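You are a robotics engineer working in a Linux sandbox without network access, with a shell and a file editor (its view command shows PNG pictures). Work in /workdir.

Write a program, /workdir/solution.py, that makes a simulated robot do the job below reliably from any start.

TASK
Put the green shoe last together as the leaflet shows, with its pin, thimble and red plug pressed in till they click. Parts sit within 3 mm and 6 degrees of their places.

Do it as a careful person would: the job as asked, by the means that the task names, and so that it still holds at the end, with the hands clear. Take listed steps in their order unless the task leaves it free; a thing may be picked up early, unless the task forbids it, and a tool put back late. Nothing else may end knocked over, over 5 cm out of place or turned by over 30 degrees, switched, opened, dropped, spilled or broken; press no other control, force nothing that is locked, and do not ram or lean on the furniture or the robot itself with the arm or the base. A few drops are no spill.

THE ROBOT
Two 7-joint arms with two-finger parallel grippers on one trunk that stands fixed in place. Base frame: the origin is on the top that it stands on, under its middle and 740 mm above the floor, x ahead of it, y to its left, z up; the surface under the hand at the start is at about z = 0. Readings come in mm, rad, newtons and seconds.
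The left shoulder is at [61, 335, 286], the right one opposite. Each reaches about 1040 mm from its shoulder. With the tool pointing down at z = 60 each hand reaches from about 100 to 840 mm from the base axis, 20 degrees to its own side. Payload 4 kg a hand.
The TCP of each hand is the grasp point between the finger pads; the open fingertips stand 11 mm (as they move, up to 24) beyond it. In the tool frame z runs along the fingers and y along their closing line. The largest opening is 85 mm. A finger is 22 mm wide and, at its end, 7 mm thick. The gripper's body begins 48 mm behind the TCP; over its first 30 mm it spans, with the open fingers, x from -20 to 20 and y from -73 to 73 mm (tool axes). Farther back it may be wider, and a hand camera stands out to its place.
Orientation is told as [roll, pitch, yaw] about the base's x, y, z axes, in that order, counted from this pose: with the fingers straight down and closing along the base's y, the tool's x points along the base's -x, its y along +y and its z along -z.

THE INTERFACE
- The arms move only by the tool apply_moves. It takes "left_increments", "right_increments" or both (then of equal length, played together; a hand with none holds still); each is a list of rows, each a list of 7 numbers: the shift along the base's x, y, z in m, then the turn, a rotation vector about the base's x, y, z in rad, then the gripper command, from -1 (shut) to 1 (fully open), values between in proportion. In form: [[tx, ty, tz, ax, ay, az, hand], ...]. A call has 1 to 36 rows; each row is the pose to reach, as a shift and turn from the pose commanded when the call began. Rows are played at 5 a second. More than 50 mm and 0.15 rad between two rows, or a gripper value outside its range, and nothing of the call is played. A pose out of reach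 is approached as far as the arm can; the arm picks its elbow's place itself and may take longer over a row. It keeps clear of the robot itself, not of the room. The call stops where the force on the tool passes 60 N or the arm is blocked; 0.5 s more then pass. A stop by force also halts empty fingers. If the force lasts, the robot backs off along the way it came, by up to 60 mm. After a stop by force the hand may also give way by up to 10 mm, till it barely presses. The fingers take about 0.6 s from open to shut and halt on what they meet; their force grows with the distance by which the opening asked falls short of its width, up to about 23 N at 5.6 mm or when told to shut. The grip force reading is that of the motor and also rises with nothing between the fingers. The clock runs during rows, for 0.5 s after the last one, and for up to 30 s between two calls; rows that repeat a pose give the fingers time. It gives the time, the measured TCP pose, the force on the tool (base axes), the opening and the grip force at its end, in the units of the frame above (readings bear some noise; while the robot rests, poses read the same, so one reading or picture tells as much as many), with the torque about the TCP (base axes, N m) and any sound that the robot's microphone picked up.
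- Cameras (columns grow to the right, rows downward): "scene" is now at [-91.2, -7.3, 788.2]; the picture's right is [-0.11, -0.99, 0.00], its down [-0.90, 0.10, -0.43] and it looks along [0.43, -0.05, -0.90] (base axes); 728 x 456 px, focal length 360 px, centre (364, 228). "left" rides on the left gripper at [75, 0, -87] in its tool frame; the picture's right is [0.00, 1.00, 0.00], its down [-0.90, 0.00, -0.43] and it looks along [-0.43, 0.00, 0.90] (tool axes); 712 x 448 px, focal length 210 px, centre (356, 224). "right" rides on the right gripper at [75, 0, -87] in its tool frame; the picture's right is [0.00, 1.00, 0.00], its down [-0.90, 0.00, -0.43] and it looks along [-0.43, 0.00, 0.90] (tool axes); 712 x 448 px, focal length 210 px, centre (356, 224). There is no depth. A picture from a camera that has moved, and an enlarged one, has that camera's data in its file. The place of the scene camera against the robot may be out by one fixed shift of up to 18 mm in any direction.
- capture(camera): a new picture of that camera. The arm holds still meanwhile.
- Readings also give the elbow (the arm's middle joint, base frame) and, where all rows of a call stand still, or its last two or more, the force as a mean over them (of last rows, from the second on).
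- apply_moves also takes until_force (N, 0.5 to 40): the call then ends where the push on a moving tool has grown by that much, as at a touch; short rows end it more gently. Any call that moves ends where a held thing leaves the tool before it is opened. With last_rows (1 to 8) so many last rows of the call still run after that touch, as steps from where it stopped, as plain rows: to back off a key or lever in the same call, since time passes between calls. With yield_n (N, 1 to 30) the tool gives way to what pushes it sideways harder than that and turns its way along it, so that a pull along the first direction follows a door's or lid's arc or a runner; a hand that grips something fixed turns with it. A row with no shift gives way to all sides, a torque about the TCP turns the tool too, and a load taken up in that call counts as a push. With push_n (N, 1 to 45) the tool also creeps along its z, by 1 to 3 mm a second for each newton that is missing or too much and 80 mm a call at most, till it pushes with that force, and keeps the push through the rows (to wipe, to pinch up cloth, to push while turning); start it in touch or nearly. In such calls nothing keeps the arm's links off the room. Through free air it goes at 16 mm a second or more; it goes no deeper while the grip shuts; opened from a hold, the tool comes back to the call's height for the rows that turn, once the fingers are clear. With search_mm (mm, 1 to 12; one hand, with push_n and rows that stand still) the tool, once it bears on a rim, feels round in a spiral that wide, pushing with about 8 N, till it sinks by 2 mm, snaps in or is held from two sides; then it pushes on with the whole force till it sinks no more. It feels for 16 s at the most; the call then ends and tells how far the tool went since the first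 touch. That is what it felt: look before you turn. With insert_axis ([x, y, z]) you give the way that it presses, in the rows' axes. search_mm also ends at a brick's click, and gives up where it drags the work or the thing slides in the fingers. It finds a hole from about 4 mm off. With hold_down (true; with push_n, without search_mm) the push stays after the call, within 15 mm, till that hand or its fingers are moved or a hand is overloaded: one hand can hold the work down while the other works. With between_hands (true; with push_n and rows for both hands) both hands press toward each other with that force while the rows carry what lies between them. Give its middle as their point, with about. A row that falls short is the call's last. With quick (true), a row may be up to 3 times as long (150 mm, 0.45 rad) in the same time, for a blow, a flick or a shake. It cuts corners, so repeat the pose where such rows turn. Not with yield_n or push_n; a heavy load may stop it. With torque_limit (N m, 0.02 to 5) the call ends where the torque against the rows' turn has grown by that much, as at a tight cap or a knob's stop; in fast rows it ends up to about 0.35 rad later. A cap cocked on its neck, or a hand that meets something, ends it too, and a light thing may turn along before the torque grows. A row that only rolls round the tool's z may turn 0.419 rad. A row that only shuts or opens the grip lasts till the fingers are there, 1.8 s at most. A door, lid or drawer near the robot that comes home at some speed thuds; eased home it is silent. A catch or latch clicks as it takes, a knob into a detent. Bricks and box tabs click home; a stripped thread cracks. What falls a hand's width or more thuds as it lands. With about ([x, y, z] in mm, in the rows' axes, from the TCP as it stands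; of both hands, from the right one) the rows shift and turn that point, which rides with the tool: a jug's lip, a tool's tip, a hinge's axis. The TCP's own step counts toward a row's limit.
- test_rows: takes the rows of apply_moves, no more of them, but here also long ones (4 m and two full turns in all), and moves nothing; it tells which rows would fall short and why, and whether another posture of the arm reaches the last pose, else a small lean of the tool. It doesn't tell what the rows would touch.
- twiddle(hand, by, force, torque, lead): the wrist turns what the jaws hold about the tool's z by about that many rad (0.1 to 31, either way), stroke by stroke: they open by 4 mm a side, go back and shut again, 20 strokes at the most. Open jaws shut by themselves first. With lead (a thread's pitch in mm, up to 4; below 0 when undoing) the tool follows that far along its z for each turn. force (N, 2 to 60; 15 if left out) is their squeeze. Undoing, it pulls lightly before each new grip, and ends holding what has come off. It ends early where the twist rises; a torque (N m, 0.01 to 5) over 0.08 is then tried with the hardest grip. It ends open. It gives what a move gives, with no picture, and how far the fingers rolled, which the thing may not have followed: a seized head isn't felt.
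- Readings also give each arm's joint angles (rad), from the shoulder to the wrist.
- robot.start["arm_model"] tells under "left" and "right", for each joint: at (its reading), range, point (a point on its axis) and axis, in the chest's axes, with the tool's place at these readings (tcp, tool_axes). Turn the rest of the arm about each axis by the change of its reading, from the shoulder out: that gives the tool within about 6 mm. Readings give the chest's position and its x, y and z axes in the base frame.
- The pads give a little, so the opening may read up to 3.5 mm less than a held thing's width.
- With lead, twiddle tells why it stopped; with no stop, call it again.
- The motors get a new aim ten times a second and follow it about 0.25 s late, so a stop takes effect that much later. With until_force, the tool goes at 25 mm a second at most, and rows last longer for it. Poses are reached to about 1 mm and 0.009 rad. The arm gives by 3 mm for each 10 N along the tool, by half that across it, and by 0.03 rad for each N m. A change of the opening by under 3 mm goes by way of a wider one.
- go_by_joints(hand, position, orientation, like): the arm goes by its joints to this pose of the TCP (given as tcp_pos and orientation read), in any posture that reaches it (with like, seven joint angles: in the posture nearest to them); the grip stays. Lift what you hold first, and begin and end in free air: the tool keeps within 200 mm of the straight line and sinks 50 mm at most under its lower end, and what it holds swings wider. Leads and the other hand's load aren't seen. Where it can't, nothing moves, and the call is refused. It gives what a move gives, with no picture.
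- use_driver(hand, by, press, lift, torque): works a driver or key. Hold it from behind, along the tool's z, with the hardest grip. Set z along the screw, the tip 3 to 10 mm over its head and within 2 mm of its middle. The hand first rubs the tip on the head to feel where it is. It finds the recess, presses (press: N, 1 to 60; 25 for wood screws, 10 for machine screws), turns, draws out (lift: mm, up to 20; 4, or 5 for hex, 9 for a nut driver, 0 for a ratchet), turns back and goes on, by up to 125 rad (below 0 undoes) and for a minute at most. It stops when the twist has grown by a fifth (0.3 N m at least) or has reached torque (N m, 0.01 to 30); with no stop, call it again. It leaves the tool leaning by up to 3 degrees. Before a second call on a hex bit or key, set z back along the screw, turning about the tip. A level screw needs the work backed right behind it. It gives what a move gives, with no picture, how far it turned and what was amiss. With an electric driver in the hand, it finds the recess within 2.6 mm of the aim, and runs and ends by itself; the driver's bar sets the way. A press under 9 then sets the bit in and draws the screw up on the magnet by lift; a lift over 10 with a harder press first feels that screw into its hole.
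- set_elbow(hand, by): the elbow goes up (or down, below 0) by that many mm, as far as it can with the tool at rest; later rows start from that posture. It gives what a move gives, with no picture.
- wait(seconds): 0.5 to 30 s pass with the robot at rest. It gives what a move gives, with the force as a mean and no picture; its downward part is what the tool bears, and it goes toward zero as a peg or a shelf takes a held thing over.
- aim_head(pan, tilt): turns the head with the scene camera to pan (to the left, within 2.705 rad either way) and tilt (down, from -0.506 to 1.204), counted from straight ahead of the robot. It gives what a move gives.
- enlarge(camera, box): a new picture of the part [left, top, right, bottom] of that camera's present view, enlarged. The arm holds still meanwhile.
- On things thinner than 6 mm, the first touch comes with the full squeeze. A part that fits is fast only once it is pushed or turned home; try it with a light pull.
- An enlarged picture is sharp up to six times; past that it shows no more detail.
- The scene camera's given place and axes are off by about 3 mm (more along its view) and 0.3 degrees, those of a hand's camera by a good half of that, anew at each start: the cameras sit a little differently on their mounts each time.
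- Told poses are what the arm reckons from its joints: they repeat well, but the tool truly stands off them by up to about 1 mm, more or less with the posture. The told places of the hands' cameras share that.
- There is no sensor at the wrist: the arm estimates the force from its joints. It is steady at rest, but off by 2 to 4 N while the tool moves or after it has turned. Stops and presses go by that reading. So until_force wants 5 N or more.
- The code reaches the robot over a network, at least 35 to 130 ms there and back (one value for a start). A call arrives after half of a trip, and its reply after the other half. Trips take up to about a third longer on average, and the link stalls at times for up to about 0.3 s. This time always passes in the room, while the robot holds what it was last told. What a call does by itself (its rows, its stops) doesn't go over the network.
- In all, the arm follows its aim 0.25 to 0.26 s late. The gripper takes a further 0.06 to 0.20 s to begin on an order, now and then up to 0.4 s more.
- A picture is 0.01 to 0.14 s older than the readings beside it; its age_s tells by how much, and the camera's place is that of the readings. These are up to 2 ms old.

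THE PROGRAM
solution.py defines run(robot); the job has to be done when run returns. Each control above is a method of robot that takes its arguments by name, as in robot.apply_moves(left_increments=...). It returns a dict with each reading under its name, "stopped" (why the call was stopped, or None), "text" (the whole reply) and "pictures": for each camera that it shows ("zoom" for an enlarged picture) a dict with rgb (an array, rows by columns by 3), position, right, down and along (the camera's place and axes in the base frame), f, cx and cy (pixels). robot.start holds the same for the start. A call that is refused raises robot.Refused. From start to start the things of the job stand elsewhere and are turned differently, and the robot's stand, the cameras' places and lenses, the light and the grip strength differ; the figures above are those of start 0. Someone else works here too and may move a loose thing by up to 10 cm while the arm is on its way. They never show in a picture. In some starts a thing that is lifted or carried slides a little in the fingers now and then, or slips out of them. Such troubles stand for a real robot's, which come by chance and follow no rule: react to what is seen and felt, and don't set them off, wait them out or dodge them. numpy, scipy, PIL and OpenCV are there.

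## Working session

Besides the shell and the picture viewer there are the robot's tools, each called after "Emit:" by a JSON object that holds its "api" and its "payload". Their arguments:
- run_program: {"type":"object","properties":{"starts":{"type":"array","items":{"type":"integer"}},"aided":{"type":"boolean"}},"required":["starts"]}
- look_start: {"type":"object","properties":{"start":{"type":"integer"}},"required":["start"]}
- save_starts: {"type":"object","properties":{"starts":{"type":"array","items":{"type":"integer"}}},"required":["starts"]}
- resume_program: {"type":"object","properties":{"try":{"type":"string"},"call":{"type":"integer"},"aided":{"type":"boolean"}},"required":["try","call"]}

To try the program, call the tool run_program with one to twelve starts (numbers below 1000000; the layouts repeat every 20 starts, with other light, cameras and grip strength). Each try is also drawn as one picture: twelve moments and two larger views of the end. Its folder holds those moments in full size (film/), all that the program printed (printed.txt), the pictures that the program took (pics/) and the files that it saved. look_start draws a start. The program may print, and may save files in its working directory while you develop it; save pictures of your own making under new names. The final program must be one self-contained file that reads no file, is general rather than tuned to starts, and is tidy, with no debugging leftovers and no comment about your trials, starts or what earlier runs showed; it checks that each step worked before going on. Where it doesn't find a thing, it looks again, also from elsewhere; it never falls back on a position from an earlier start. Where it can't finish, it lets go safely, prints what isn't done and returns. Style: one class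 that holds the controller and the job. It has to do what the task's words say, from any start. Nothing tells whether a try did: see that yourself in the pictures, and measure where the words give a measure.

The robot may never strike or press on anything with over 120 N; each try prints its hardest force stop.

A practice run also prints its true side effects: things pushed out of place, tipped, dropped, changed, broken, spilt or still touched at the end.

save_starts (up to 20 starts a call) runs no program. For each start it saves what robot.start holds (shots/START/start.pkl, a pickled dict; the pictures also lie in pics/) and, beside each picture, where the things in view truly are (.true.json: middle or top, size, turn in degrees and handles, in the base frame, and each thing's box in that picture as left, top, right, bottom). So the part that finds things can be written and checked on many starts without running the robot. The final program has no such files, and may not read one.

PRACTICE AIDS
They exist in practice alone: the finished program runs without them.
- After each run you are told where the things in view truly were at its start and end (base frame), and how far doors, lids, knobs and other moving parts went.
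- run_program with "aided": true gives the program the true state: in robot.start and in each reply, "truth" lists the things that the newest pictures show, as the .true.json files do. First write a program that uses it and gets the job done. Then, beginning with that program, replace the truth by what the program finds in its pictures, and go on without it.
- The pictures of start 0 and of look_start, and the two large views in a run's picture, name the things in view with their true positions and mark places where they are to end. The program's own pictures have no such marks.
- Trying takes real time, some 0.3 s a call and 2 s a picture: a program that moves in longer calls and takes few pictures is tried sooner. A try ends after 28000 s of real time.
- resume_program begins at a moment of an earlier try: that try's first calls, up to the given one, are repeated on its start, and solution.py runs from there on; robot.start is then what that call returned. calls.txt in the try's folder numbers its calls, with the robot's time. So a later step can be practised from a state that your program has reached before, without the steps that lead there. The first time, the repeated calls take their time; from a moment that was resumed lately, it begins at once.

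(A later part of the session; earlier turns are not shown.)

```bash
cd /workdir; cat src/parts.py src/arm.py
```

```text
# ---------------------------------------------------------------- the things of the job

# The three green parts share one frame: x from the joint toward the toe, y from the dovetail's middle, z from the sole.
# Each row is a cross-section of the whole last: x, middle y, height and eight half-widths from the sole up.
SECTIONS = np.array([
    [-109.0, 5.2, 48.0, 3.3, 5.3, 6.6, 6.5, 5.5, 5.0, 4.5, 4.1],
    [-107.5, 5.6, 57.6, 8.3, 10.3, 11.7, 11.4, 10.1, 8.8, 7.1, 6.3],
    [-104.0, 5.6, 67.4, 14.5, 16.1, 17.7, 17.4, 15.9, 13.5, 10.4, 9.5],
    [-98.0, 5.6, 74.5, 20.6, 21.9, 23.6, 23.2, 21.8, 18.4, 13.7, 11.9],
    [-90.0, 5.5, 78.0, 24.6, 26.0, 28.1, 27.5, 26.0, 21.9, 16.4, 13.9],
    [-78.0, 5.5, 78.1, 26.5, 28.2, 30.3, 29.9, 28.2, 23.8, 17.6, 14.7],
    [-64.0, 4.7, 78.0, 26.1, 27.6, 29.8, 29.5, 27.7, 23.4, 17.1, 14.3],
    [-48.0, 2.3, 78.0, 24.5, 25.9, 28.0, 27.6, 26.0, 21.8, 15.7, 13.1],
    [-32.0, 0.2, 78.0, 23.1, 24.4, 26.4, 26.0, 24.5, 20.4, 14.6, 12.1],
    [-22.0, -0.5, 75.3, 23.0, 24.3, 26.2, 25.9, 24.1, 20.2, 14.5, 14.1],
    [-11.0, -0.3, 70.9, 24.0, 25.4, 27.5, 26.8, 24.6, 20.6, 14.7, 14.0],
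    [0.0, 0.5, 65.0, 25.5, 27.4, 29.5, 28.3, 25.4, 20.8, 15.1, 14.0],
    [11.0, 1.6, 58.9, 27.7, 29.9, 31.8, 29.8, 25.5, 20.6, 15.2, 14.2],
    [22.0, 3.0, 52.6, 29.5, 32.0, 33.7, 30.6, 25.0, 20.5, 16.1, 15.0],
    [33.0, 5.0, 46.9, 31.7, 34.6, 36.2, 31.9, 24.5, 20.7, 18.0, 16.4],
    [44.0, 6.6, 42.2, 33.5, 36.5, 37.8, 32.2, 22.9, 20.7, 18.8, 16.2],
    [56.0, 6.9, 39.5, 34.0, 36.7, 37.7, 31.7, 21.2, 19.3, 17.5, 14.3],
    [70.0, 7.8, 34.6, 32.9, 35.5, 35.6, 30.3, 17.1, 14.6, 12.2, 9.0],
    [84.0, 9.1, 30.6, 28.9, 31.4, 31.7, 27.3, 13.7, 10.9, 8.2, 5.2],
    [96.0, 10.3, 29.0, 22.8, 25.4, 26.8, 23.2, 12.7, 10.2, 7.5, 4.6],
    [105.0, 11.4, 27.4, 16.5, 19.3, 21.1, 18.8, 11.7, 9.1, 6.5, 3.7],
    [112.0, 12.2, 24.2, 10.0, 12.2, 14.0, 13.7, 8.5, 7.0, 5.1, 2.8],
    [116.0, 12.7, 20.8, 5.2, 6.8, 8.1, 8.6, 5.7, 4.9, 3.9, 2.3],
    [118.0, 13.1, 18.9, 0.5, 1.6, 2.6, 3.1, 2.5, 2.2, 2.0, 1.4],
])
SEAT, HEEL_WALL, TOE_STEP = 36.0, -32.0, 44.0
PIN_HOLE, THIMBLE_HOLE, PLUG_HOLE = (21.05, 0.0), (-79.8, 5.6), (-50.8, 6.6)
FORE, HEEL, INSTEP = "last forepart", "last heel part", "instep block"
PIN, THIMBLE, PLUG = "lock pin", "steel thimble", "size plug"
LEAFLET, BIN, HOLDER = "leaflet", "parts bin", "fittings holder"
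BLOCKS, FITTINGS, FIXTURES = (FORE, HEEL, INSTEP), (PIN, THIMBLE, PLUG), (LEAFLET, BIN, HOLDER)


def loft(back, front, low=0.0, high=np.inf, ends=(0.0, 0.0)):
    """The rings of the last between two sections and two heights; ends shifts the first and the last ring."""
    rings = []
    for x, y, top, *widths in SECTIONS[(SECTIONS[:, 0] >= back) & (SECTIONS[:, 0] <= front)]:
        k = min(1.0, top / 42)
        levels = np.array([0, 3 * k, 12 * k, 24 * k, SEAT * k, (SEAT * k + top - 2 * k) / 2, top - 2 * k, top])
        z = np.clip(levels, low, high)
        w = np.interp(z, levels, widths)
        x += ends[0] * (x == back) + ends[1] * (x == front)
        rings.append(np.c_[np.full(16, x), np.r_[y - w, y + w[::-1]], np.r_[z, z[::-1]]])
    return rings


def rim(centre, radius, z=None):
    """The closed edge of a round hole; with no height given it lies on the last's top."""
    ring = circle(*centre, radius, z or 0)
    if z is None:
        ring[:, 2] = np.interp(ring[:, 0], SECTIONS[:, 0], SECTIONS[:, 2])
    return np.vstack([ring, ring[:1]])


def dovetail(z, inset):
    return [(0.5, inset - 7.95, z), (inset - 18, inset - 13, z), (inset - 18, 13 - inset, z), (0.5, 7.95 - inset, z)]


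def rounded(points):
    return (points[:, 0] > 46) | (points[:, 0] < -90)


def fitting(profile, *lines):
    return make_shape([turned(profile)], lines, spacing=1.5, symmetric=True)


FORE_BODY = loft(0, TOE_STEP, high=SEAT, ends=(0, 0.43)) + loft(TOE_STEP, 200, ends=(0.43, 0))
HEEL_BACK = loft(-200, HEEL_WALL, ends=(0, -0.2))
INSTEP_BODY = loft(HEEL_WALL, TOE_STEP, low=SEAT, ends=(0, 0.15))
DOWEL = turned([(3, SEAT), (3, 43.3), (1.5, 45)], (-8.95, 0), 12)
HEEL_HOLES = [rim(THIMBLE_HOLE, 7.2), rim(PLUG_HOLE, 7.2)]
SLOT = [(-0.15, -8.4, 0), (-0.15, -8.4, SEAT), (-18.1, -13.4, SEAT),
        (-18.1, 13.4, SEAT), (-0.15, 8.4, SEAT), (-0.15, 8.4, 0)]
SHAPES = {
    FORE: make_shape([FORE_BODY, [dovetail(0, 0), dovetail(33.5, 0), dovetail(SEAT, 1.85)], DOWEL],
                     [rim(PIN_HOLE, 3.2, SEAT)], lambda p: (abs(p[:, 0]) < 0.6) & (abs(p[:, 1]) < 5.5), rounded, 2.5),
    HEEL: make_shape([HEEL_BACK + loft(HEEL_WALL, 0, high=SEAT, ends=(-0.2, -0.15))], HEEL_HOLES + [SLOT],
                     lambda p: (p[:, 0] > -1) & (abs(p[:, 1]) < 8.3), rounded, 2.5),
    INSTEP: make_shape([INSTEP_BODY], [rim(PIN_HOLE, 7.7)], spacing=2.5),
    PIN: fitting([(2.35, 0), (3, 0.65), (3, 24), (6.5, 24), (6.5, 33), (5.75, 33.9)]),
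    THIMBLE: fitting([(6, 0), (7, 0.95), (7, 30), (9.05, 30), (8.7, 31.95)], rim((0, 0), 4.9, 31.95)),
    PLUG: fitting([(6.1, 0), (7, 0.95), (7, 12.1), (6.25, 13)]),
    LEAFLET: make_shape([[[(0, y, 1), (1.5, y, 0), (154.5, y, 264), (153, y, 265)] for y in (-210, 210)]], spacing=6),
    BIN: make_shape([box((-117.5, -75, 0), (117.5, 75, 125))], spacing=6),
    HOLDER: make_shape([box((-66, -24, 0), (66, 24, 16))], [rim((0, 0), 7.5, 16)], spacing=3),
}
# The last as it looks with one, two and all three of its blocks in place.
STAGES = [
    SHAPES[FORE],
    make_shape([HEEL_BACK + loft(HEEL_WALL, -1, high=SEAT, ends=(-0.2, 0)) + FORE_BODY, DOWEL],
               HEEL_HOLES + [SLOT, rim(PIN_HOLE, 3.2, SEAT)], None, rounded, 2.5),
    make_shape([loft(-200, 200)], HEEL_HOLES + [rim(PIN_HOLE, 7.7)], None, rounded, 2.5),
]
# A seated instep block lies flush with the last: only its hole is sure to show.
SEATED = {**SHAPES, INSTEP: make_shape([INSTEP_BODY], [rim(PIN_HOLE, 7.7)], lambda p: p[:, 2] > 0, spacing=2.5)}
# Each part's place in the last's frame, and how far above that it begins to enter.
PLACES = {HEEL: ((0, 0, 0), 36.0), INSTEP: ((0, 0, 0), 9.0), PIN: ((*PIN_HOLE, 24.0), 24.0),
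          THIMBLE: ((*THIMBLE_HOLE, 48.0), 30.0), PLUG: ((*PLUG_HOLE, 67.5), 10.5)}
MOUTHS = {HEEL: (-5, 0, SEAT), INSTEP: (-9, 0, SEAT), PIN: (*PIN_HOLE, 53),
          THIMBLE: (*THIMBLE_HOLE, 78), PLUG: (*PLUG_HOLE, 78)}
PRESS_POINTS = {HEEL: (-40, 1, 78), INSTEP: (-24, 0, 76.5), PIN: (23.5, 0, 58),
                THIMBLE: (*THIMBLE_HOLE, 80), PLUG: (*PLUG_HOLE, 80.5)}
# What points down, in a part's own frame, when it has fallen over.
FALLEN = {HEEL: [(0.09, 0.97, 0.21), (-0.03, -0.98, 0.2), (0.8, 0, 0.61), (0, 0, 1), (1, 0, 0), (-1, 0, 0)],
          INSTEP: [(0.46, 0, 0.89), (0.17, -0.92, 0.36), (-0.05, 0.96, 0.28), (-1, 0, 0)],
          PIN: [(1, 0, -0.165), (0, 0, 1)], THIMBLE: [(1, 0, -0.07), (0, 0, 1)], PLUG: [(1, 0, 0)]}
# How far a block may lean, to the side and lengthwise, and still settle on its sole.
LEANS = {HEEL: (0.44, 0.8), INSTEP: (0.8, 1.05)}
# Red and blue against green, as logarithms counted from the table's, and how far from that a pixel may be.
TINTS = {**dict.fromkeys(BLOCKS, (-0.08, -0.29, 0.14)), PIN: (0.27, -1.0, 0.5), THIMBLE: (0, 0, 0.17),
         PLUG: (1.15, -0.15, 0.55), LEAFLET: (0.05, -0.06, 0.12), BIN: (-0.45, 0.6, 0.3), HOLDER: (0, 0, 0.12)}
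# The leaflet's stand, and the walls of the corner in which the bin stands.
BEHIND_LEAFLET = make_shape([[[(0, y, 0), (193, y, 0), (193, y, 265), (153, y, 265)] for y in (-210, 210)]], spacing=10)
WALLS = make_shape([box((140, -250, 0), (141, 1200, 700)), box((-700, -251, 0), (140, -250, 700))], spacing=20)


def resting(shape, pose, level=0.0, sight=UP):
    """The pose moved along the line of sight till the shape rests on that level."""
    return shifted(pose, (level - carry(pose, shape.corners)[:, 2].min()) * sight / sight[2])


def is_perched(shape, pose):
    """Whether a thing is higher up than the table and the holder, and so rests on the last."""
    return carry(pose, shape.corners)[:, 2].min() > 20


def slack_for(shape):
    """The step in which places are tried for a shape."""
    return float(np.clip(shape.radius / 12, 1.5, 6))


def laid(shape, down):
    """The pose in which a shape rests with this direction of its own pointing down, its middle over the origin."""
    turn = rot(unit(np.cross(UP, down) + (0, 1e-9, 0)) * np.arccos(-unit(down)[2]))
    return resting(shape, frame(turn=turn) @ frame(-shape.middle))


def rests(name, shape, disorder):
    """The poses in which to look for a thing: upright (0), fallen over (1) or caught askew (2)."""
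    yaws = wrap(turns(int(np.pi * shape.radius / slack_for(shape) / (1 + disorder / 2))))
    yaws = yaws[abs(yaws) < {LEAFLET: 0.65, BIN: 1.6, HOLDER: 1.6}.get(name, 4)]
    if disorder < 2:
        downs = FALLEN.get(name, []) if disorder else [-UP]
    else:
        downs = [rot(side * UP) @ rot([0, -lean, 0]) @ -UP for lean in (0.2, 0.55, 0.95, 1.35, 1.9, 2.5)
                 for side in turns(1 if name in FITTINGS else int(3 + 10 * np.sin(lean)))]
    return [frame(turn=yaw) @ laid(shape, down) for down in downs
            for yaw in (yaws[:1] if name in FITTINGS and not down[0] else yaws)]


def leavings(name):
    """The poses in which a part may be left on the table, the price of each, and the pose in which it then settles."""
    shape = SHAPES[name]
    upright = laid(shape, -UP)
    ways = [(upright, 0.0, upright)] + [(laid(shape, down), 3.0, laid(shape, down)) for down in FALLEN.get(name, [])]
    if name in FITTINGS:
        ways += [(pose, 3.0, pose) for pose in ways[1][0] @ [frame(turn=spin) for spin in turns(4)[1:]]]
    if name == PLUG:
        ways += [(shifted(upright, height * UP), height / 3, upright) for height in (4.5, 6, 8)]
    for (axis, lean), share in product(zip(np.eye(3), LEANS.get(name, ())), (0.5, -0.5, 1, -1)):
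        ways.append((laid(shape, rot(axis * lean * share) @ -UP), 4 * abs(share), upright))
    return ways


# ---------------------------------------------------------------- the robot

SHOULDERS = {"left": np.array([61.0, 335.0, 286.0]), "right": np.array([61.0, -335.0, 286.0])}
SIDES = {"left": 1, "right": -1}
UPPER_ARM, FOREARM, WRIST, WIDEST = 421.0, 314.0, 310.0, 85.0
DOWN = np.diag([-1.0, 1.0, -1.0])
ROBOT = make_shape([turned([(50, 0), (50, 40)]), box((-120, -30, 80), (75, 30, 100)),
                    [circle(0, 0, 22, 40), circle(-5, 0, 22, 100), circle(-110, 0, 22, 650)],
                    turned([(30, 650), (90, 700), (90, 830)], (-110, 0)),
                    *(turned([(52, 0), (52, 330)], shoulder[:2]) for shoulder in SHOULDERS.values())], spacing=6)


def tool_pose(position, yaw, pitch=0.0):
    return frame(position, rot([0, 0, yaw]) @ rot([0, pitch, 0]) @ DOWN)


PARKS = {"left": tool_pose((330, 430, 330), np.pi), "right": tool_pose((330, -400, 330), np.pi)}
LOOKOUTS = [*PARKS.items()] + [(hand, tool_pose((x, side * y, 330), side * yaw))
                               for x, y, yaw in ((330, 250, np.pi / 2), (300, 110, np.pi), (380, 460, -2.2))
                               for hand, side in SIDES.items()]


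def fingertip(opening):
    """How far the fingertips stand beyond the TCP."""
    return np.sqrt(57.1 ** 2 - (opening / 2 - 4.9) ** 2) - 32


def pad_shape(opening):
    """The light faces that the two fingers turn to the hand's camera."""
    t, w = fingertip(opening), opening / 2
    return make_shape([box((10.99, y, t - 36.95), (11, y + 5, t - 3)) for y in (w + 1.85, -w - 6.85)])


def finger_shape(opening):
    """All of the gripper that its own camera sees."""
    t, w = fingertip(opening), opening / 2
    levels = [(12, w, w + 13, t + 0.5), (12, w, w + 14, t - 36), (16, w, w + 33, t - 37), (20, 5, 73, -80)]
    return make_shape([[[(-x, s * a, z), (x, s * a, z), (x, s * b, z), (-x, s * b, z)] for x, a, b, z in levels]
                       for s in (-1, 1)] + [box((-17, -35, -80), (17, 35, -49))])


def hand_balls(opening):
    """The hand as balls (x, y, z, radius) in the tool's frame."""
    t, w = fingertip(opening), opening / 2
    half = [(x, w + 3.5, t - z, 3.5) for x in (-7.5, 0, 7.5) for z in (3.5, 10, 18, 26, 34)]
    half += [(x, w + 3.5, t - 1.5, 0.5) for x in (-10.5, 10.5)]
    half += [(x, w + 7, t - z, 6) for x in (-5, 5) for z in (12, 22, 32)]
    half += [(x, w + 17 + k * (31 - 0.7 * w), t - 50 - 42 * k, 15) for x in (-5, 5) for k in (0, 0.5, 1)]
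    half += [(x, w + 8 + k * (5 - w), t - 44 + k * (-18 - t), 6) for x in (-13, 13) for k in (0, 0.5)]
    half += [(x, y, -58, 10) for x in (-10, 10) for y in (8, 28)] + [(0, 20, -82, 25), (35, 26, -153, 24), (58, 26, -153, 24)]
    whole = [(0, 0, -z, 40) for z in (115, 150, 185, 220, 255)] + [(0, 0, -WRIST, 55), (58, 0, -153, 24)]
    whole += [(81, 0, -102, 22), (52, 0, -108, 16), (-36, 0, -104, 23)]
    return np.vstack([half, np.array(half) * (1, -1, 1, 1), whole])


SIGHT = np.array([(75 * k, 0, 20 - 107 * k, 7) for k in np.arange(0.2, 0.8, 0.08)])


def posture(hand, poses):
    """For a stack of tool poses, with the elbow up: the slack to the arm's limits, the last joint's twist, the elbow."""
    along, across = poses[:, :3, 2], poses[:, :3, 1]
    wrist = poses[:, :3, 3] - WRIST * along
    arm = wrist - SHOULDERS[hand]
    reach, out = length(arm), unit(arm)
    bend = np.arccos(np.clip((FOREARM ** 2 + reach ** 2 - UPPER_ARM ** 2) / (2 * FOREARM * reach), -1, 1))[:, None]
    forearm = out * np.cos(bend) - unit(UP - out * out[:, 2:]) * np.sin(bend)
    hinge = np.cross(along, forearm)
    twist = np.arctan2(np.sum(np.cross(across, hinge) * along, 1), np.sum(hinge * across, 1))
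    flex = np.arccos(np.clip(np.sum(forearm * along, 1), -1, 1))
    own_side = 230 + np.minimum(SIDES[hand] * wrist[:, 1], SIDES[hand] * poses[:, 1, 3])
    slack = np.min([reach - 249, 720 - reach, length(arm[:, :2]) - 170, wrist[:, 0] + 30, own_side,
                    300 * (flex - 0.3), 300 * (1.95 - flex)], 0)
    return slack, twist, wrist - FOREARM * forearm


def tree(points):
    return cKDTree(points, leafsize=48, balanced_tree=False, compact_nodes=False)


def as_balls(points):
    return np.pad(points, ((0, 0), (0, 1)))


def gap(obstacles, poses, balls, enough=40):
    """For a stack of poses: how near the balls come to the points in the tree."""
    distances = obstacles.query(carry(poses, balls[:, :3]), distance_upper_bound=enough + balls[:, 3].max())[0]
    return np.minimum((distances - balls[:, 3]).min(1), enough)


def forearm_gap(obstacles, hand, poses):
    wrist, elbow = poses[:, :3, 3] - WRIST * poses[:, :3, 2], posture(hand, poses)[2]
    centres = wrist[:, None] + np.linspace(0.2, 0.8, 4)[:, None] * (elbow - wrist)[:, None]
    return obstacles.query(centres, distance_upper_bound=100)[0].min(1) - 58


def lowest(poses, balls):
    return (carry(poses, balls[:, :3])[..., 2] - balls[:, 3]).min(1)


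def raised(poses, height):
    out = np.array(poses)
    out[..., 2, 3] += height
    return out


def drawn_back(tools, height):
    """Tool poses moved up in the plane of their finger pads."""
    out, across = np.array(tools), tools[..., :3, 1]
    out[..., :3, 3] += height * unit(UP - across * across[..., 2:])
    return out


def between(start, end, step, yaw=None):
    """Evenly spaced tool poses after start and up to end; yaw is the turn about the vertical on the way."""
    first, last = (yaw_of(pose[:3, :3] @ DOWN) for pose in (start, end))
    yaw = wrap(last - first) if yaw is None else yaw
    a, b = (rotvec(pose[:3, :3] @ DOWN @ rot([0, 0, -y])) for pose, y in ((start, first), (end, last)))
    count = int(max(length(end[:3, 3] - start[:3, 3]) / step, (abs(yaw) + length(b - a)) / 0.12)) + 1
    k = np.arange(1, count + 1)[:, None] / count
    out = start + k[..., None] * (end - start)
    out[:, :3, :3] = rot(a + k * (b - a)) @ rot((first + k * yaw) * UP) @ DOWN
    return out


def effort(hand, tools, opening, room):
    """How awkward it is to come down to each of these tool poses; infinite where it cannot be done."""
    cost = np.full(len(tools), np.inf)
    slack, twist, _ = posture(hand, tools)
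    slack = np.minimum(slack, posture(hand, raised(tools, 100))[0])
    good = slack > 0
    if good.any():
        balls, tools, slack, twist = hand_balls(opening), tools[good], slack[good], abs(twist[good])
        free = np.min([gap(room, drawn_back(tools, height), balls) for height in (0, 20, 45, 75, 105)], 0)
        free = np.minimum(free, forearm_gap(room, hand, tools))
        crossing = np.maximum(0, -SIDES[hand] * tools[:, 1, 3] - 100)
        stretch = np.maximum(0, 40 - slack) / 30 + length(tools[:, :2, 3] - SHOULDERS[hand][:2]) / 500 + crossing / 50
        turning = 0.15 * twist + 2 * np.maximum(0, twist - 2.5)
        leaning = 1.5 * np.arccos(np.minimum(-tools[:, 2, 2], 1)) + 3 * abs(tools[:, 2, 1])
        crowding = np.where(free > 3, 8 * np.exp(-np.maximum(free, 0) / 8), np.inf) + 4 * (gap(room, tools, SIGHT, 1) < 0)
        cost[good] = stretch + turning + leaning + crowding
    return cost


def opening_for(width):
    return min(WIDEST, width + (30 if width > 40 else 18))


def presses(name):
    """The tool's poses, in the last's frame, in which the shut fingertips touch a part that is home."""
    yaws = (np.pi / 2, -np.pi / 2) if name == PIN else turns(12)
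    return np.array([tool_pose(PRESS_POINTS[name] + (fingertip(0) - 1) * UP, yaw) for yaw in yaws])


# Where a part can be pinched without being squeezed out. Each row: the point between the pads; the turn that brings the
# closing line there from the part's y; the width; how far that point lies from a leaning pad's middle line, and behind
# the fingertips; the range of leans in degrees; the price.
ACROSS, ALONG, ENDWISE = (0, 0, 0), (0, 0, np.pi / 2), (np.pi / 2, 0, 0)
PINCHES = {
    FORE: [((48, 6.7, 12), ACROSS, 75.5, 3, 7, (0, 45), 0)],
    HEEL: [((-63, 4.6, 22), (0, 0, -0.04), 59, 0, 6, (0, 0), 0), ((-63, 4.6, 22), (0, 0, -0.04), 59, 0, 2, (15, 180), 0),
           ((-70.5, 5, 47), ALONG, 77, 5, 6, (0, 90), 2), ((-62, 4.5, 39), ENDWISE, 78, 0, 6, (0, 180), 3)],
    INSTEP: [((-19, -0.4, 40), ACROSS, 48.5, 9, 2, (0, 45), 0), ((-12, -0.3, 40), ACROSS, 49, 9, 2, (45, 75), 1),
             ((-8, 0.7, 38), ACROSS, 51.5, 0, 6, (90, 180), 1), ((6, 3, 39.5), ALONG, 76, 7, 2, (0, 0), 2),
             ((6, 3, 39.5), ALONG, 76, 3, 5, (30, 180), 2)],
    PIN: [((0, 0, 29), ACROSS, 13, 8, 3, (0, 45), 0), ((0, 0, 24), ACROSS, 13, -3.5, 0, (45, 45), 1),
          ((0, 0, 27), ACROSS, 13, 0, 4, (90, 90), 1), ((0, 0, 12), ACROSS, 6, 6, 0, (135, 135), 1),
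          ((0, 0, 31), ACROSS, 13, 0, 0, (180, 180), 1), ((0, 0, 17), ENDWISE, 34, 5, 1.5, (0, 30), 3)],
    THIMBLE: [((0, 0, 28.5), ACROSS, 18, 8, 3, (0, 45), 0), ((0, 0, 31), ACROSS, 18, -5.8, 5.5, (45, 45), 1),
              ((0, 0, 24), ACROSS, 18, 0, 5, (90, 90), 1), ((0, 0, 20), ACROSS, 14, 2.5, 0, (135, 135), 1),
              ((0, 0, 20), ACROSS, 14, 0, 0, (180, 180), 1), ((0, 0, 16), ENDWISE, 32, 5, 4, (0, 30), 3)],
    PLUG: [((0, 0, 9), ACROSS, 14, 8, 3, (0, 45), 0), ((0, 0, 5), ACROSS, 14, -2.5, 0, (45, 45), 1),
           ((0, 0, 6.5), ACROSS, 14, 0, 5, (90, 90), 1), ((0, 0, 6.5), ENDWISE, 13, 5, 4, (0, 30), 3)],
}


@cache
def holds(name):
    """The ways to hold a part, each with the part's pose in the tool's frame."""
    ways, body = [], tree(SHAPES[name].cloud)
    for point, turn, width, edge, depth, (least, most), price in PINCHES[name]:
        leans = [lean for lean in range(-165, 181, 15) if least <= abs(lean) <= most]
        for yaw, lean in product((0, np.pi) if name in BLOCKS else (0,), np.radians(leans)):
            tool = frame(point, rot(turn)) @ tool_pose((0, 0, 0), yaw, lean)
            tool = tool @ frame((edge * np.sign(lean), 0, depth - fingertip(width)))
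            if gap(body, tool[None], hand_balls(opening_for(width)))[0] > 1.2:
                ways.append(SimpleNamespace(name=name, held=inverse(tool), width=width, price=price))
    return ways


def rough_holds(cloud):
    """Pinches on a cloud of points that are only good to drag it: their tool poses, widths and prices."""
    cloud = cloud[::len(cloud) // 1500 + 1]
    low, high = cloud.min(0), cloud.max(0)
    reach, ways = length((high - low)[:2]) / 2 + 6, []
    for yaw, lean, offset, level in product(turns(24), np.radians((0, 15, -15, 30, -30)), np.linspace(-1, 1, 15),
                                            {low[2] + 2, max(low[2] + 2, high[2] - 55)}):
        tip = (*(low + high)[:2] / 2, level + 11 * abs(np.sin(lean))) + offset * reach * rot(yaw * UP)[:, 0]
        tool = tool_pose(tip, yaw, lean)
        x, y, z = carry(inverse(tool), cloud).T
        outer, inner = y[(abs(x) < 13) & (z < 1)], y[(abs(x) < 7.5) & (z < -3)]
        if len(inner) > 12 and np.ptp(outer) < 74:
            width = np.ptp(outer)
            tool = tool @ frame((0, outer.min() + width / 2, -fingertip(width)))
            ways.append((tool, 4 * np.ceil(width / 4), (width - np.ptp(inner)) / 1.5 + 2 * abs(offset)))
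    return (np.array(column) for column in zip(*ways))
```

```bash
cd /workdir; cat src/geo.py; cat src/dbg.py; cat src/x4.py src/mkx.sh
```

```text
"""Puts the green shoe last together: heel part, instep block, pin, thimble and plug, in the leaflet's order.

Things are found by matching models of them to the edges in the pictures. Lengths are in mm, poses are 4 x 4 matrices.
"""
from functools import cache
from itertools import product
from types import SimpleNamespace

import cv2
import numpy as np
from scipy.spatial import cKDTree
from scipy.spatial.transform import Rotation

UP = np.array([0.0, 0.0, 1.0])


# ---------------------------------------------------------------- geometry

def length(v):
    return np.linalg.norm(v, axis=-1)


def unit(v):
    return np.asarray(v, float) / np.maximum(length(v), 1e-12)[..., None]


def rot(vector):
    return Rotation.from_rotvec(np.array(vector, float)).as_matrix()


def rotvec(matrix):
    return Rotation.from_matrix(matrix[:3, :3]).as_rotvec()


def frame(position=(0, 0, 0), turn=0.0):
    """A pose from a position and a rotation matrix or a yaw."""
    out = np.eye(4)
    out[:3, :3] = turn if np.ndim(turn) else rot([0, 0, turn])
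    out[:3, 3] = position
    return out


def inverse(pose):
    return frame(-pose[:3, :3].T @ pose[:3, 3], pose[:3, :3].T)


def carry(pose, points):
    """Points moved by a pose or by each of a stack of poses."""
    if pose.ndim == 2:
        return np.asarray(points, float) @ pose[:3, :3].T + pose[:3, 3]
    return np.asarray(points, float) @ pose[:, :3, :3].transpose(0, 2, 1) + pose[:, None, :3, 3]


def shifted(pose, shift):
    return frame(pose[:3, 3] + shift, pose[:3, :3])


def carry_about(pose, pivot, turn, shift):
    """The pose turned by a rotation vector about one of its own points, then shifted."""
    centre = carry(pose, pivot)
    return frame(centre + shift - rot(turn) @ centre, rot(turn)) @ pose


def yaw_of(matrix):
    return np.arctan2(matrix[1, 0] - matrix[0, 1], matrix[0, 0] + matrix[1, 1])


def wrap(angle):
    return (angle + np.pi) % (2 * np.pi) - np.pi


def turns(count):
    return np.arange(count) * 2 * np.pi / count


# ---------------------------------------------------------------- shapes

def circle(x, y, radius, z, count=24):
    return np.c_[x + radius * np.cos(turns(count)), y + radius * np.sin(turns(count)), np.full(count, float(z))]


def box(low, high):
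    (a, b, c), (d, e, f) = low, high
    return [[(a, b, z), (d, b, z), (d, e, z), (a, e, z)] for z in (c, f)]


def turned(profile, centre=(0, 0), count=32):
    return [circle(*centre, radius, z, count) for radius, z in profile]


def surface_points(triangles, spacing):
    """Points spread evenly over the triangles."""
    points = []
    for a, b, c in triangles:
        n, m = (int(max(length(u), length(v)) / spacing * 1.5) + 2 for u, v in ((b - a, c - a), (c - b, c - b)))
        s, t = np.linspace(0, 1, n)[:, None, None], np.linspace(0, 1, m)[None, :, None]
        points.append((a + s * (b - a + t * (c - b))).reshape(-1, 3))
    points = np.vstack(points)
    return points[np.unique((points / spacing).round(), axis=0, return_index=True)[1]]


def make_shape(solids, lines=(), unsure=None, smooth=None, spacing=None, symmetric=False):
    """A mesh from stacks of rings, with lines drawn on it.

    unsure picks the edge points that do not show, smooth the creases that are really rounded.
    A symmetric shape looks the same however it is spun about its z.
    """
    points, faces, drawn = [], [], []
    for rings in solids:
        count, size = np.shape(rings)[:2]
        index = len(points) + np.arange(count * size).reshape(count, size)
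        points.extend(np.reshape(rings, (-1, 3)))
        after = np.roll(index, -1, 1)
        mesh = [np.stack([index[:-1], after[:-1], after[1:]], -1), np.stack([index[:-1], after[1:], index[1:]], -1)]
        for end in (index[0][::-1], index[-1]):
            a, b = end[:size // 2], end[::-1][:size // 2]
            mesh += [np.stack([a[:-1], a[1:], b[1:]], -1), np.stack([a[:-1], b[1:], b[:-1]], -1)]
        mesh = np.vstack([m.reshape(-1, 3) for m in mesh])
        faces.append(mesh if np.linalg.det(np.array(points)[mesh]).sum() > 0 else mesh[:, ::-1])
    for line in lines:
        index = len(points) + np.arange(len(line))
        points.extend(line)
        drawn.extend(zip(index[:-1], index[1:]))
    points = np.array(points, float)
    _, first, same = np.unique(points.round(5), axis=0, return_index=True, return_inverse=True)
    faces = first[same.ravel()][np.vstack(faces)]
    a, b, c = points[faces].transpose(1, 0, 2)
    normals = np.cross(b - a, c - a)
    faces, normals = faces[length(normals) > 1e-6], unit(normals[length(normals) > 1e-6])
    neighbours = {}
    for number, face in enumerate(faces):
        for k in range(3):
            neighbours.setdefault(tuple(sorted((face[k], face[k - 1]))), []).append(number)
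    edges = np.array(list(neighbours) + drawn)
    sides = np.array([(f[0], f[-1]) for f in neighbours.values()] + [(-1, -1)] * len(drawn))
    sharp = np.sum(normals[sides[:, 0]] * normals[sides[:, 1]], 1) < 0.83
    if smooth:
        sharp &= ~smooth(points[edges].mean(1))
    corners = points[np.unique(faces)]
    middle = (corners.min(0) + corners.max(0)) / 2
    cloud = surface_points(points[faces], spacing) if spacing else corners
    return SimpleNamespace(triangles=points[faces], normals=normals, edges=points[edges], sides=sides, sharp=sharp,
                           drawn=sides[:, 0] < 0, unsure=unsure, corners=corners, middle=middle, cloud=cloud,
                           radius=length(corners - middle).max(), few=cloud[::len(cloud) // 60 + 1], symmetric=symmetric)


def distance(shape, one, other):
    """How far a shape's points move from one pose to the other."""
    return length(carry(one, shape.few) - carry(other, shape.few)).max()


def top_over(cloud, points):
    """The height of a cloud's top over each of the points; zero beside it."""
    nearest = cKDTree(cloud[:, :2]).query(points[..., :2], k=12, distance_upper_bound=2.3)[1]
    return np.append(cloud[:, 2], 0)[nearest].max(-1)


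def facing(shape, eye):
    return np.sum((eye - shape.triangles[:, 0]) * shape.normals, 1) > 0


def covered(shape, eye, points):
    """Which of the points the shape hides from the eye."""
    front = facing(shape, eye)
    a, b, c = (shape.triangles[front] - eye).transpose(1, 0, 2)
    sight = points - eye
    inside = (sight @ np.cross(a, b).T < 0) & (sight @ np.cross(b, c).T < 0) & (sight @ np.cross(c, a).T < 0)
    ray, face = np.nonzero(inside)
    normals = shape.normals[front][face]
    share = np.sum(a[face] * normals, 1) / np.minimum(np.sum(sight[ray] * normals, 1), -1e-9)
    out = np.zeros(len(points), bool)
    out[ray[(1 - share) * length(sight[ray]) > 1.2]] = True
    return out


def contour(shape, pose, eye, spacing, screens=()):
    """Points along the edges seen from the eye, and their directions. screens are (shape, pose) pairs in the way."""
    own_eye = carry(inverse(pose), eye)
    one, two = facing(shape, own_eye)[shape.sides.T]
    chosen = np.nonzero(shape.drawn | (one != two) | (one & two & shape.sharp))[0]
    a, b = shape.edges[chosen].transpose(1, 0, 2)
    ends = np.cumsum(length(b - a) * np.where(shape.drawn[chosen], 2.0, 1.0))
    marks = np.arange(spacing / 2, ends[-1], spacing)
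    which, starts = np.searchsorted(ends, marks), np.r_[0, ends[:-1]]
    points = a[which] + (b - a)[which] * ((marks - starts[which]) / (ends - starts)[which])[:, None]
    seen = ~covered(shape, own_eye, points)
    if shape.unsure:
        seen &= ~shape.unsure(points) | shape.drawn[chosen][which]
    points = carry(pose, points)
    for other, place in screens:
        seen &= ~covered(other, carry(inverse(place), eye), carry(inverse(place), points))
    return points[seen], unit(b - a)[which][seen] @ pose[:3, :3].T


# ---------------------------------------------------------------- pictures

def camera_pose(picture):
    axes = np.array([picture["right"], picture["down"], picture["along"]], float).T
    return frame(picture["position"], Rotation.from_matrix(axes).as_matrix())


def make_view(picture, shift=0.0, grey=0.0):
    """A picture with its pinhole camera, whose told place is corrected by shift; tints count from that of grey."""
    pose = shifted(camera_pose(picture), shift)
    rgb = np.ascontiguousarray(picture["rgb"])
    r, g, b = cv2.GaussianBlur(rgb.astype(np.float32), (0, 0), 0.9).transpose(2, 0, 1)
    return SimpleNamespace(pose=pose, eye=pose[:3, 3], f=picture["f"], centre=np.array([picture["cx"], picture["cy"]]),
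                           size=np.array(rgb.shape[1::-1]), rgb=rgb,
                           tones=np.dstack([(r + g + b) / 3, 2 * (g - b), 1.5 * (r - g)]),
                           tints=np.log(np.dstack([r + 3, b + 3]) / (g[..., None] + 3)) - grey)


def project(view, points):
    p = carry(inverse(view.pose), points)
    return view.centre + view.f * p[..., :2] / np.maximum(p[..., 2:], 1e-3)


def grain(view, point):
    """The size of a pixel at this point."""
    return max((point - view.eye) @ view.pose[:3, 2], 1.0) / view.f


def rays(view, pixels):
    p = (np.asarray(pixels, float) - view.centre) / view.f
    return np.concatenate([p, np.ones_like(p[..., :1])], -1) @ view.pose[:3, :3].T


def in_picture(view, pixels, margin=0):
    return np.all((pixels > margin) & (pixels < view.size - margin), -1)


def sample(image, pixels):
    grid = np.asarray(pixels - 0.5, np.float32)
    return cv2.remap(image, grid[..., 0], grid[..., 1], cv2.INTER_LINEAR, borderMode=cv2.BORDER_REPLICATE)


def indices(view, pixels):
    """The rows and columns of the pixels, kept inside the picture."""
    return tuple(np.clip(pixels[..., k], 0, view.size[k] - 1).astype(int) for k in (1, 0))


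def tint_mask(view, tint):
    return length(view.tints - tint[:2]) < tint[2]


def has_tint(view, shape, pose, tint):
    """Whether enough of a shape shows in this tint."""
    pixels = project(view, carry(pose, shape.few))
    return np.sum(tint_mask(view, tint)[indices(view, pixels)] & in_picture(view, pixels)) > 0.08 * len(pixels)


def hidden(shape, pose, view, points):
    """Which of very many points a shape hides in the view."""
    outline, pixels = project(view, carry(pose, shape.corners)), project(view, points)
    out = np.all((pixels > outline.min(0)) & (pixels < outline.max(0)), 1)
    eye, pieces = carry(inverse(pose), view.eye), np.array_split(points[out], out.sum() // 2000 + 1)
    out[out] = np.concatenate([covered(shape, eye, carry(inverse(pose), piece)) for piece in pieces])
    return out


def widened(image, pixels):
    return cv2.dilate(image.astype(np.float32), np.ones((2 * round(pixels) + 1,) * 2, np.uint8))


def edge_maps(view, slack):
    """For each of eight directions: how clear an edge runs that way within about slack pixels."""
    x, y = (cv2.Sobel(view.tones, cv2.CV_32F, *order) / (4 * view.tones[..., :1] + 56) for order in ((1, 0), (0, 1)))
    strength = np.clip((np.sqrt(np.sum(x * x + y * y, 2)) - 0.03) / 0.1, 0, 1)
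    double = np.arctan2(-2 * np.sum(x * y, 2), np.sum(y * y - x * x, 2))
    maps = [widened(strength * np.maximum(np.cos(double - np.float32(angle)), 0), 0.7 * slack) for angle in turns(8)]
    return np.array([cv2.GaussianBlur(one, (0, 0), 0.5 * slack) for one in maps])


def scan(shape, tint, view, rests, spots, slack):
    """The poses, best first, in which a shape looks most like the picture: one of the rests, set on one of the spots."""
    pixel = grain(view, spots.mean(0))
    maps, mask = edge_maps(view, slack / pixel), tint_mask(view, tint)
    near = widened(mask, 0.6 * shape.radius / pixel) * widened(maps.max(0), 0.6 * shape.radius / pixel)
    pixels = project(view, spots + carry(rests[0], shape.middle))
    spots = spots[in_picture(view, pixels) & (near[indices(view, pixels)] > 0.5)]
    cells = (spots[:, :2] // 110) @ (1, 1000)
    found = []
    for cell in np.unique(cells):
        here = spots[cells == cell]
        centre = here.mean(0)
        for rest in rests:
            points, directions = contour(shape, shifted(rest, centre), view.eye, shape.radius / 9)
            along = project(view, points + directions) - project(view, points)
            bins = np.round(np.arctan2(along[:, 1], along[:, 0]) * 8 / np.pi).astype(int) % 8
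            kept = here
            for step, count in ((5, len(here) // 25 + 8), (1, 8)):
                pixels = project(view, kept[:, None] + points[::step] - centre)
                scores = np.where(in_picture(view, pixels), maps[(bins[::step], *indices(view, pixels))], 0.4).mean(1)
                order = np.argsort(-scores)[:count]
                kept, scores = kept[order], scores[order]
            scores += 0.5 * mask[indices(view, project(view, kept[:, None] + carry(rest, shape.few)))].mean(1)
            found.append((scores.max(), shifted(rest, kept[scores.argmax()])))
    poses = []
    for _, pose in sorted(found, key=lambda one: -one[0])[:200]:
        if all(distance(shape, pose, other) > 0.5 * shape.radius for other in poses):
            poses.append(pose)
    return poses


def nearest_edges(view, points, directions, span):
    """For each edge point: the plane through the eye and a crisp edge within span pixels, and that edge's strength."""
    pixels = project(view, points)
    along = unit(project(view, points + 0.1 * directions) - pixels)
    across = np.c_[-along[:, 1], along[:, 0]]
    steps = np.arange(-np.ceil(span) - 3, np.ceil(span) + 4)
    line = pixels[:, None] + steps[None, :, None] * across[:, None]
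    profile = sum(sample(view.tones, line + k * along[:, None]) for k in (-3, -1.5, 0, 1.5, 3)) / 5
    slope = length(profile[:, 2:] - profile[:, :-2]) / (profile[..., :1].mean(1) + 14)
    steps, before, top, after = steps[3:-3], slope[:, 1:-3], slope[:, 2:-2], slope[:, 3:-1]
    crisp = np.maximum(top - np.minimum(slope[:, :-4], slope[:, 4:]), 0) * (top >= np.maximum(before, after))
    best = np.arange(len(points)), (np.sqrt(crisp) * np.exp(-1.2 * (steps / span) ** 2)).argmax(1)
    shift = steps + np.clip(0.5 * (before - after) / np.minimum(before - 2 * top + after, -1e-6), -1, 1)
    found = pixels + shift[best][:, None] * across
    strength = np.clip((crisp[best] - 0.013) / 0.045, 0, 1) * in_picture(view, found, 3)
    return unit(np.cross(rays(view, found), rays(view, found + along))), strength


def fit(shape, view, prior, spread, reach, screens=(), start=None, pivot=None):
    """Move a shape till its edges lie on those in the view; give its pose and the share of its edges found.

    spread is the doubt about the prior pose, along and about the base's axes, at the pivot or the shape's middle.
    Edges are looked for within reach of the start pose, or else of the prior one.
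    """
    stiffness, share = np.diag(np.asarray(spread, float) ** -2), 0.0
    pose, pivot = prior if start is None else start, shape.middle if pivot is None else pivot
    for near in np.r_[reach, np.geomspace(reach, 0.7, 4 + int(2 * np.log2(max(reach, 1)))), 0.7]:
        centre = carry(pose, pivot)
        points, directions = contour(shape, pose, view.eye, shape.radius / 45, screens)
        seen, pixel = in_picture(view, project(view, points), 4), grain(view, centre)
        if seen.sum() < 12:
            return pose, 0.0
        points = points[seen]
        planes, strength = nearest_edges(view, points, directions[seen], max(2.5, near / pixel))
        miss = np.sum(planes * (points - view.eye), 1)
        weight = strength / (1 + (miss / max(0.35 * near, pixel)) ** 2) ** 2 / (0.5 + 3 * pixel) ** 2
        slopes = np.c_[planes, np.cross(points - centre, planes)]
        pull = stiffness @ np.r_[centre - carry(prior, pivot), rotvec(pose @ inverse(prior))] + slopes.T @ (weight * miss)
        step = -np.linalg.solve(stiffness + slopes.T @ (slopes * weight[:, None]), pull)
        pose = carry_about(pose, pivot, step[3:], step[:3])
        if shape.symmetric:
            pose = pose @ frame(turn=-yaw_of(inverse(prior) @ pose))
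        share = np.mean(np.minimum(1, 3 * strength) * (abs(miss) < 0.3 + pixel))
    return pose, share


def best_of(fits):
    return max(fits, key=lambda one: one[1])


import pickle, time, traceback
np.set_printoptions(suppress=True, linewidth=200)
OFF = {FORE: (-50.1, -5.8, 0), HEEL: (55, -3, 0), INSTEP: (-6.1, -3.4, -36)}
def true_pose(t):
    n = t['name']; p = [*t['centre'][:2], t['foot_top_z'][0]]; y = np.radians(t['yaw'])
    if n == LEAFLET: return frame(p, y + np.pi / 2) @ frame((-96.5, 0, 0))
    if n in (BIN, HOLDER): return frame(p, y + np.pi / 2)
    return frame(p, y) @ frame(OFF.get(n, (0, 0, 0)))
def show(T): return f"{T[:3,3].round(1)} r{np.degrees(rotvec(T)).round(1)}"
def pack(v): return dict(jpg=cv2.imencode('.jpg', v.rgb, [1, 95])[1], position=v.eye.copy(), right=v.pose[:3, 0], down=v.pose[:3, 1], along=v.pose[:3, 2], f=v.f, cx=v.centre[0], cy=v.centre[1])
LINES = []
_print = print
def note(*a): LINES.append(' '.join(str(x) for x in a))
def print(*a): note('!!', *a); _print(*a)
class Dbg(LastAssembler):
    def __init__(s, robot):
        s.log = []; s.truth = {t['name']: t for t in robot.start.get('truth') or []}; s.n = 0
        super().__init__(robot)
    def call(s, control, **k):
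        r = super().call(control, **k); s.n += 1
        for t in r.get('truth') or []: s.truth[t['name']] = t
        extra = [l[:200] for l in r['text'].split('\n') if not l.startswith(('stops so far', 'left_', 'right_', 'time', 'chest', 'head', 'left joints', 'right joints'))]
        if (extra or r.get('stopped')) and control not in ('enlarge', 'capture', 'set_elbow', 'test_rows'): note('   >>', s.n, control, [e[:110] for e in extra], 'w', s.width('left'), s.width('right'))
        if control == 'test_rows' and 'fall short' in r['text']: note('   ??', s.n, k and list(k)[0][0], r['text'][r['text'].find('(row'):][:60])
        return r
    def overview(s, camera):
        v = super().overview(camera); s.log.append(dict(tag='over ' + camera, pic=pack(v), grey=s.greys[camera], poses=dict(s.poses), done=list(s.done), truth=dict(s.truth))); return v
    def trace(s, what, hand, *a):
        if what in ('measure', 'load', 'find', 'inspect'):
            name, v, T0, T, share = a; m = s.shape(name).middle
            note(f'  [{s.n}/{len(s.log)}] {what} {hand[0]} {name[:9]} {share:.2f} moved', (carry(T, m) - carry(T0, m)).round(1), np.degrees(rotvec(T @ inverse(T0))).round(1), 'at', carry(T, m).round(1), *(['down', -T[2, :3].round(2)] if what == 'measure' and T[2, 2] < .999 else []))
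            s.log.append(dict(tag=what + ' ' + name[-6:], name=name, stage=1 + len(s.done), pic=pack(v), T=T, T0=T0, hand=hand, grey=s.greys[hand], tool=s.tool(hand) if hand in SIDES else None, w=s.width(hand) if hand in SIDES else None, poses=dict(s.poses)))
        else: note(f'  [{s.n}] {what}', hand, [round(float(x), 2) if isinstance(x, float) else x for x in a], 'F', s.now[hand + '_force'])
    def pick_up(s, name, hand, hold, pose):
        T = pose @ inverse(hold.held)
        note(f'[{s.n}] t={s.now["time"]} GRASP', name, hand, T[:3, 3].round(), 'w', hold.width, 'tilt', np.degrees(np.arcsin(T[2, 0])).round(), 'roll', np.degrees(np.arcsin(T[2, 1])).round(), 'twist', posture(hand, T[None])[1].round(2), 'down', -s.poses[name][2, :3].round(2), 'cpu', round(time.process_time()))
        super().pick_up(name, hand, hold, pose); note('   width', s.width(hand))
    def drag(s, name, hand, T, width, shift):
        note(f'[{s.n}] t={s.now["time"]} DRAG', name, hand, T[:3, 3].round(), 'w', width, 'tilt', np.degrees(np.arcsin(T[2, 0])).round(), shift.round())
        super().drag(name, hand, T, width, shift); note('   width', s.width(hand) - 14)
    def release(s):
        l = s.load; T = s.tool(l.hand)
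        note(f'[{s.n}] RELEASE', l.name, 'w', s.width(l.hand), 'tilt', np.degrees(np.arcsin(T[2, 0])).round(), 'down', -(T @ l.held)[2, :3].round(2), 'at', carry(T @ l.held, SHAPES[l.name].middle).round())
        super().release()
    def prepare(s):
        super().prepare()
        note('scene error', s.camera_errors['scene'].round(1))
        for n in s.loose_things():
            if n not in s.poses: note('MISSING', n)
            elif n in s.truth: note('  err', n, (carry(s.poses[n], SHAPES[n].middle) - carry(true_pose(s.truth[n]), SHAPES[n].middle)).round(1))
        if ONLY_SURVEY: raise RuntimeError('survey only')
def run(robot):
    s = Dbg(robot); t = time.process_time()
    try: s.run(); print('DONE', len(s.done), 't', s.now['time'], 'calls', s.n, 'cpu', round(time.process_time() - t))
    except Exception: print(traceback.format_exc())
    finally: pickle.dump(s.log, open('log.pkl', 'wb')); open('trace.txt', 'w').write('\n'.join(LINES))
ONLY_SURVEY = False

class Exp(Dbg):
    """Opens the fingers once on the way, for each of the VICTIMS."""
    def __init__(s, robot):
        s.rng = np.random.default_rng(int(robot.start['pictures']['scene']['rgb'].sum()) + SEED)
        s.countdown = {n: int(s.rng.choice(WHEN)) for n in VICTIMS}
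        super().__init__(robot)
    def call(s, control, **k):
        l = s.load
        if control == 'apply_moves' and l and l.name in s.countdown:
            s.countdown[l.name] -= 1
            if s.countdown[l.name] < 0:
                del s.countdown[l.name]
                rows = k[l.hand + '_increments'][:26]; j = int(s.rng.integers(len(rows)))
                rows = [list(r) for r in rows + rows[-1:] * (j + 9 - len(rows))]
                for r in rows[j:j + 3]: r[6] = min(1, 2 * (l.width + 14) / 85 - 1)
                k[l.hand + '_increments'] = rows
                note('   ## DROP', l.name, 'at', (carry(s.aims[l.hand] @ l.held, SHAPES[l.name].middle) + 1000 * np.array(rows[j][:3])).round())
        return super().call(control, **k)
    def survey(s, needed=()):
        super().survey(needed)
        for n in needed:
            t = s.truth.get(n)
            if t and n != FORE: note('   ## truth', n, t['centre'], t['size'], 'mine', carry(s.poses[n], SHAPES[n].middle).round() if n in s.poses else None)
#!/bin/sh
# mkx.sh file "settings"
cd /workdir/src; ./mk.sh
(cat geo.py parts.py arm.py job.py dbg.py $1 | sed 's/    s = Dbg(robot); t =/    s = Exp(robot); t =/'; echo "$2") > ../solution.py
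```

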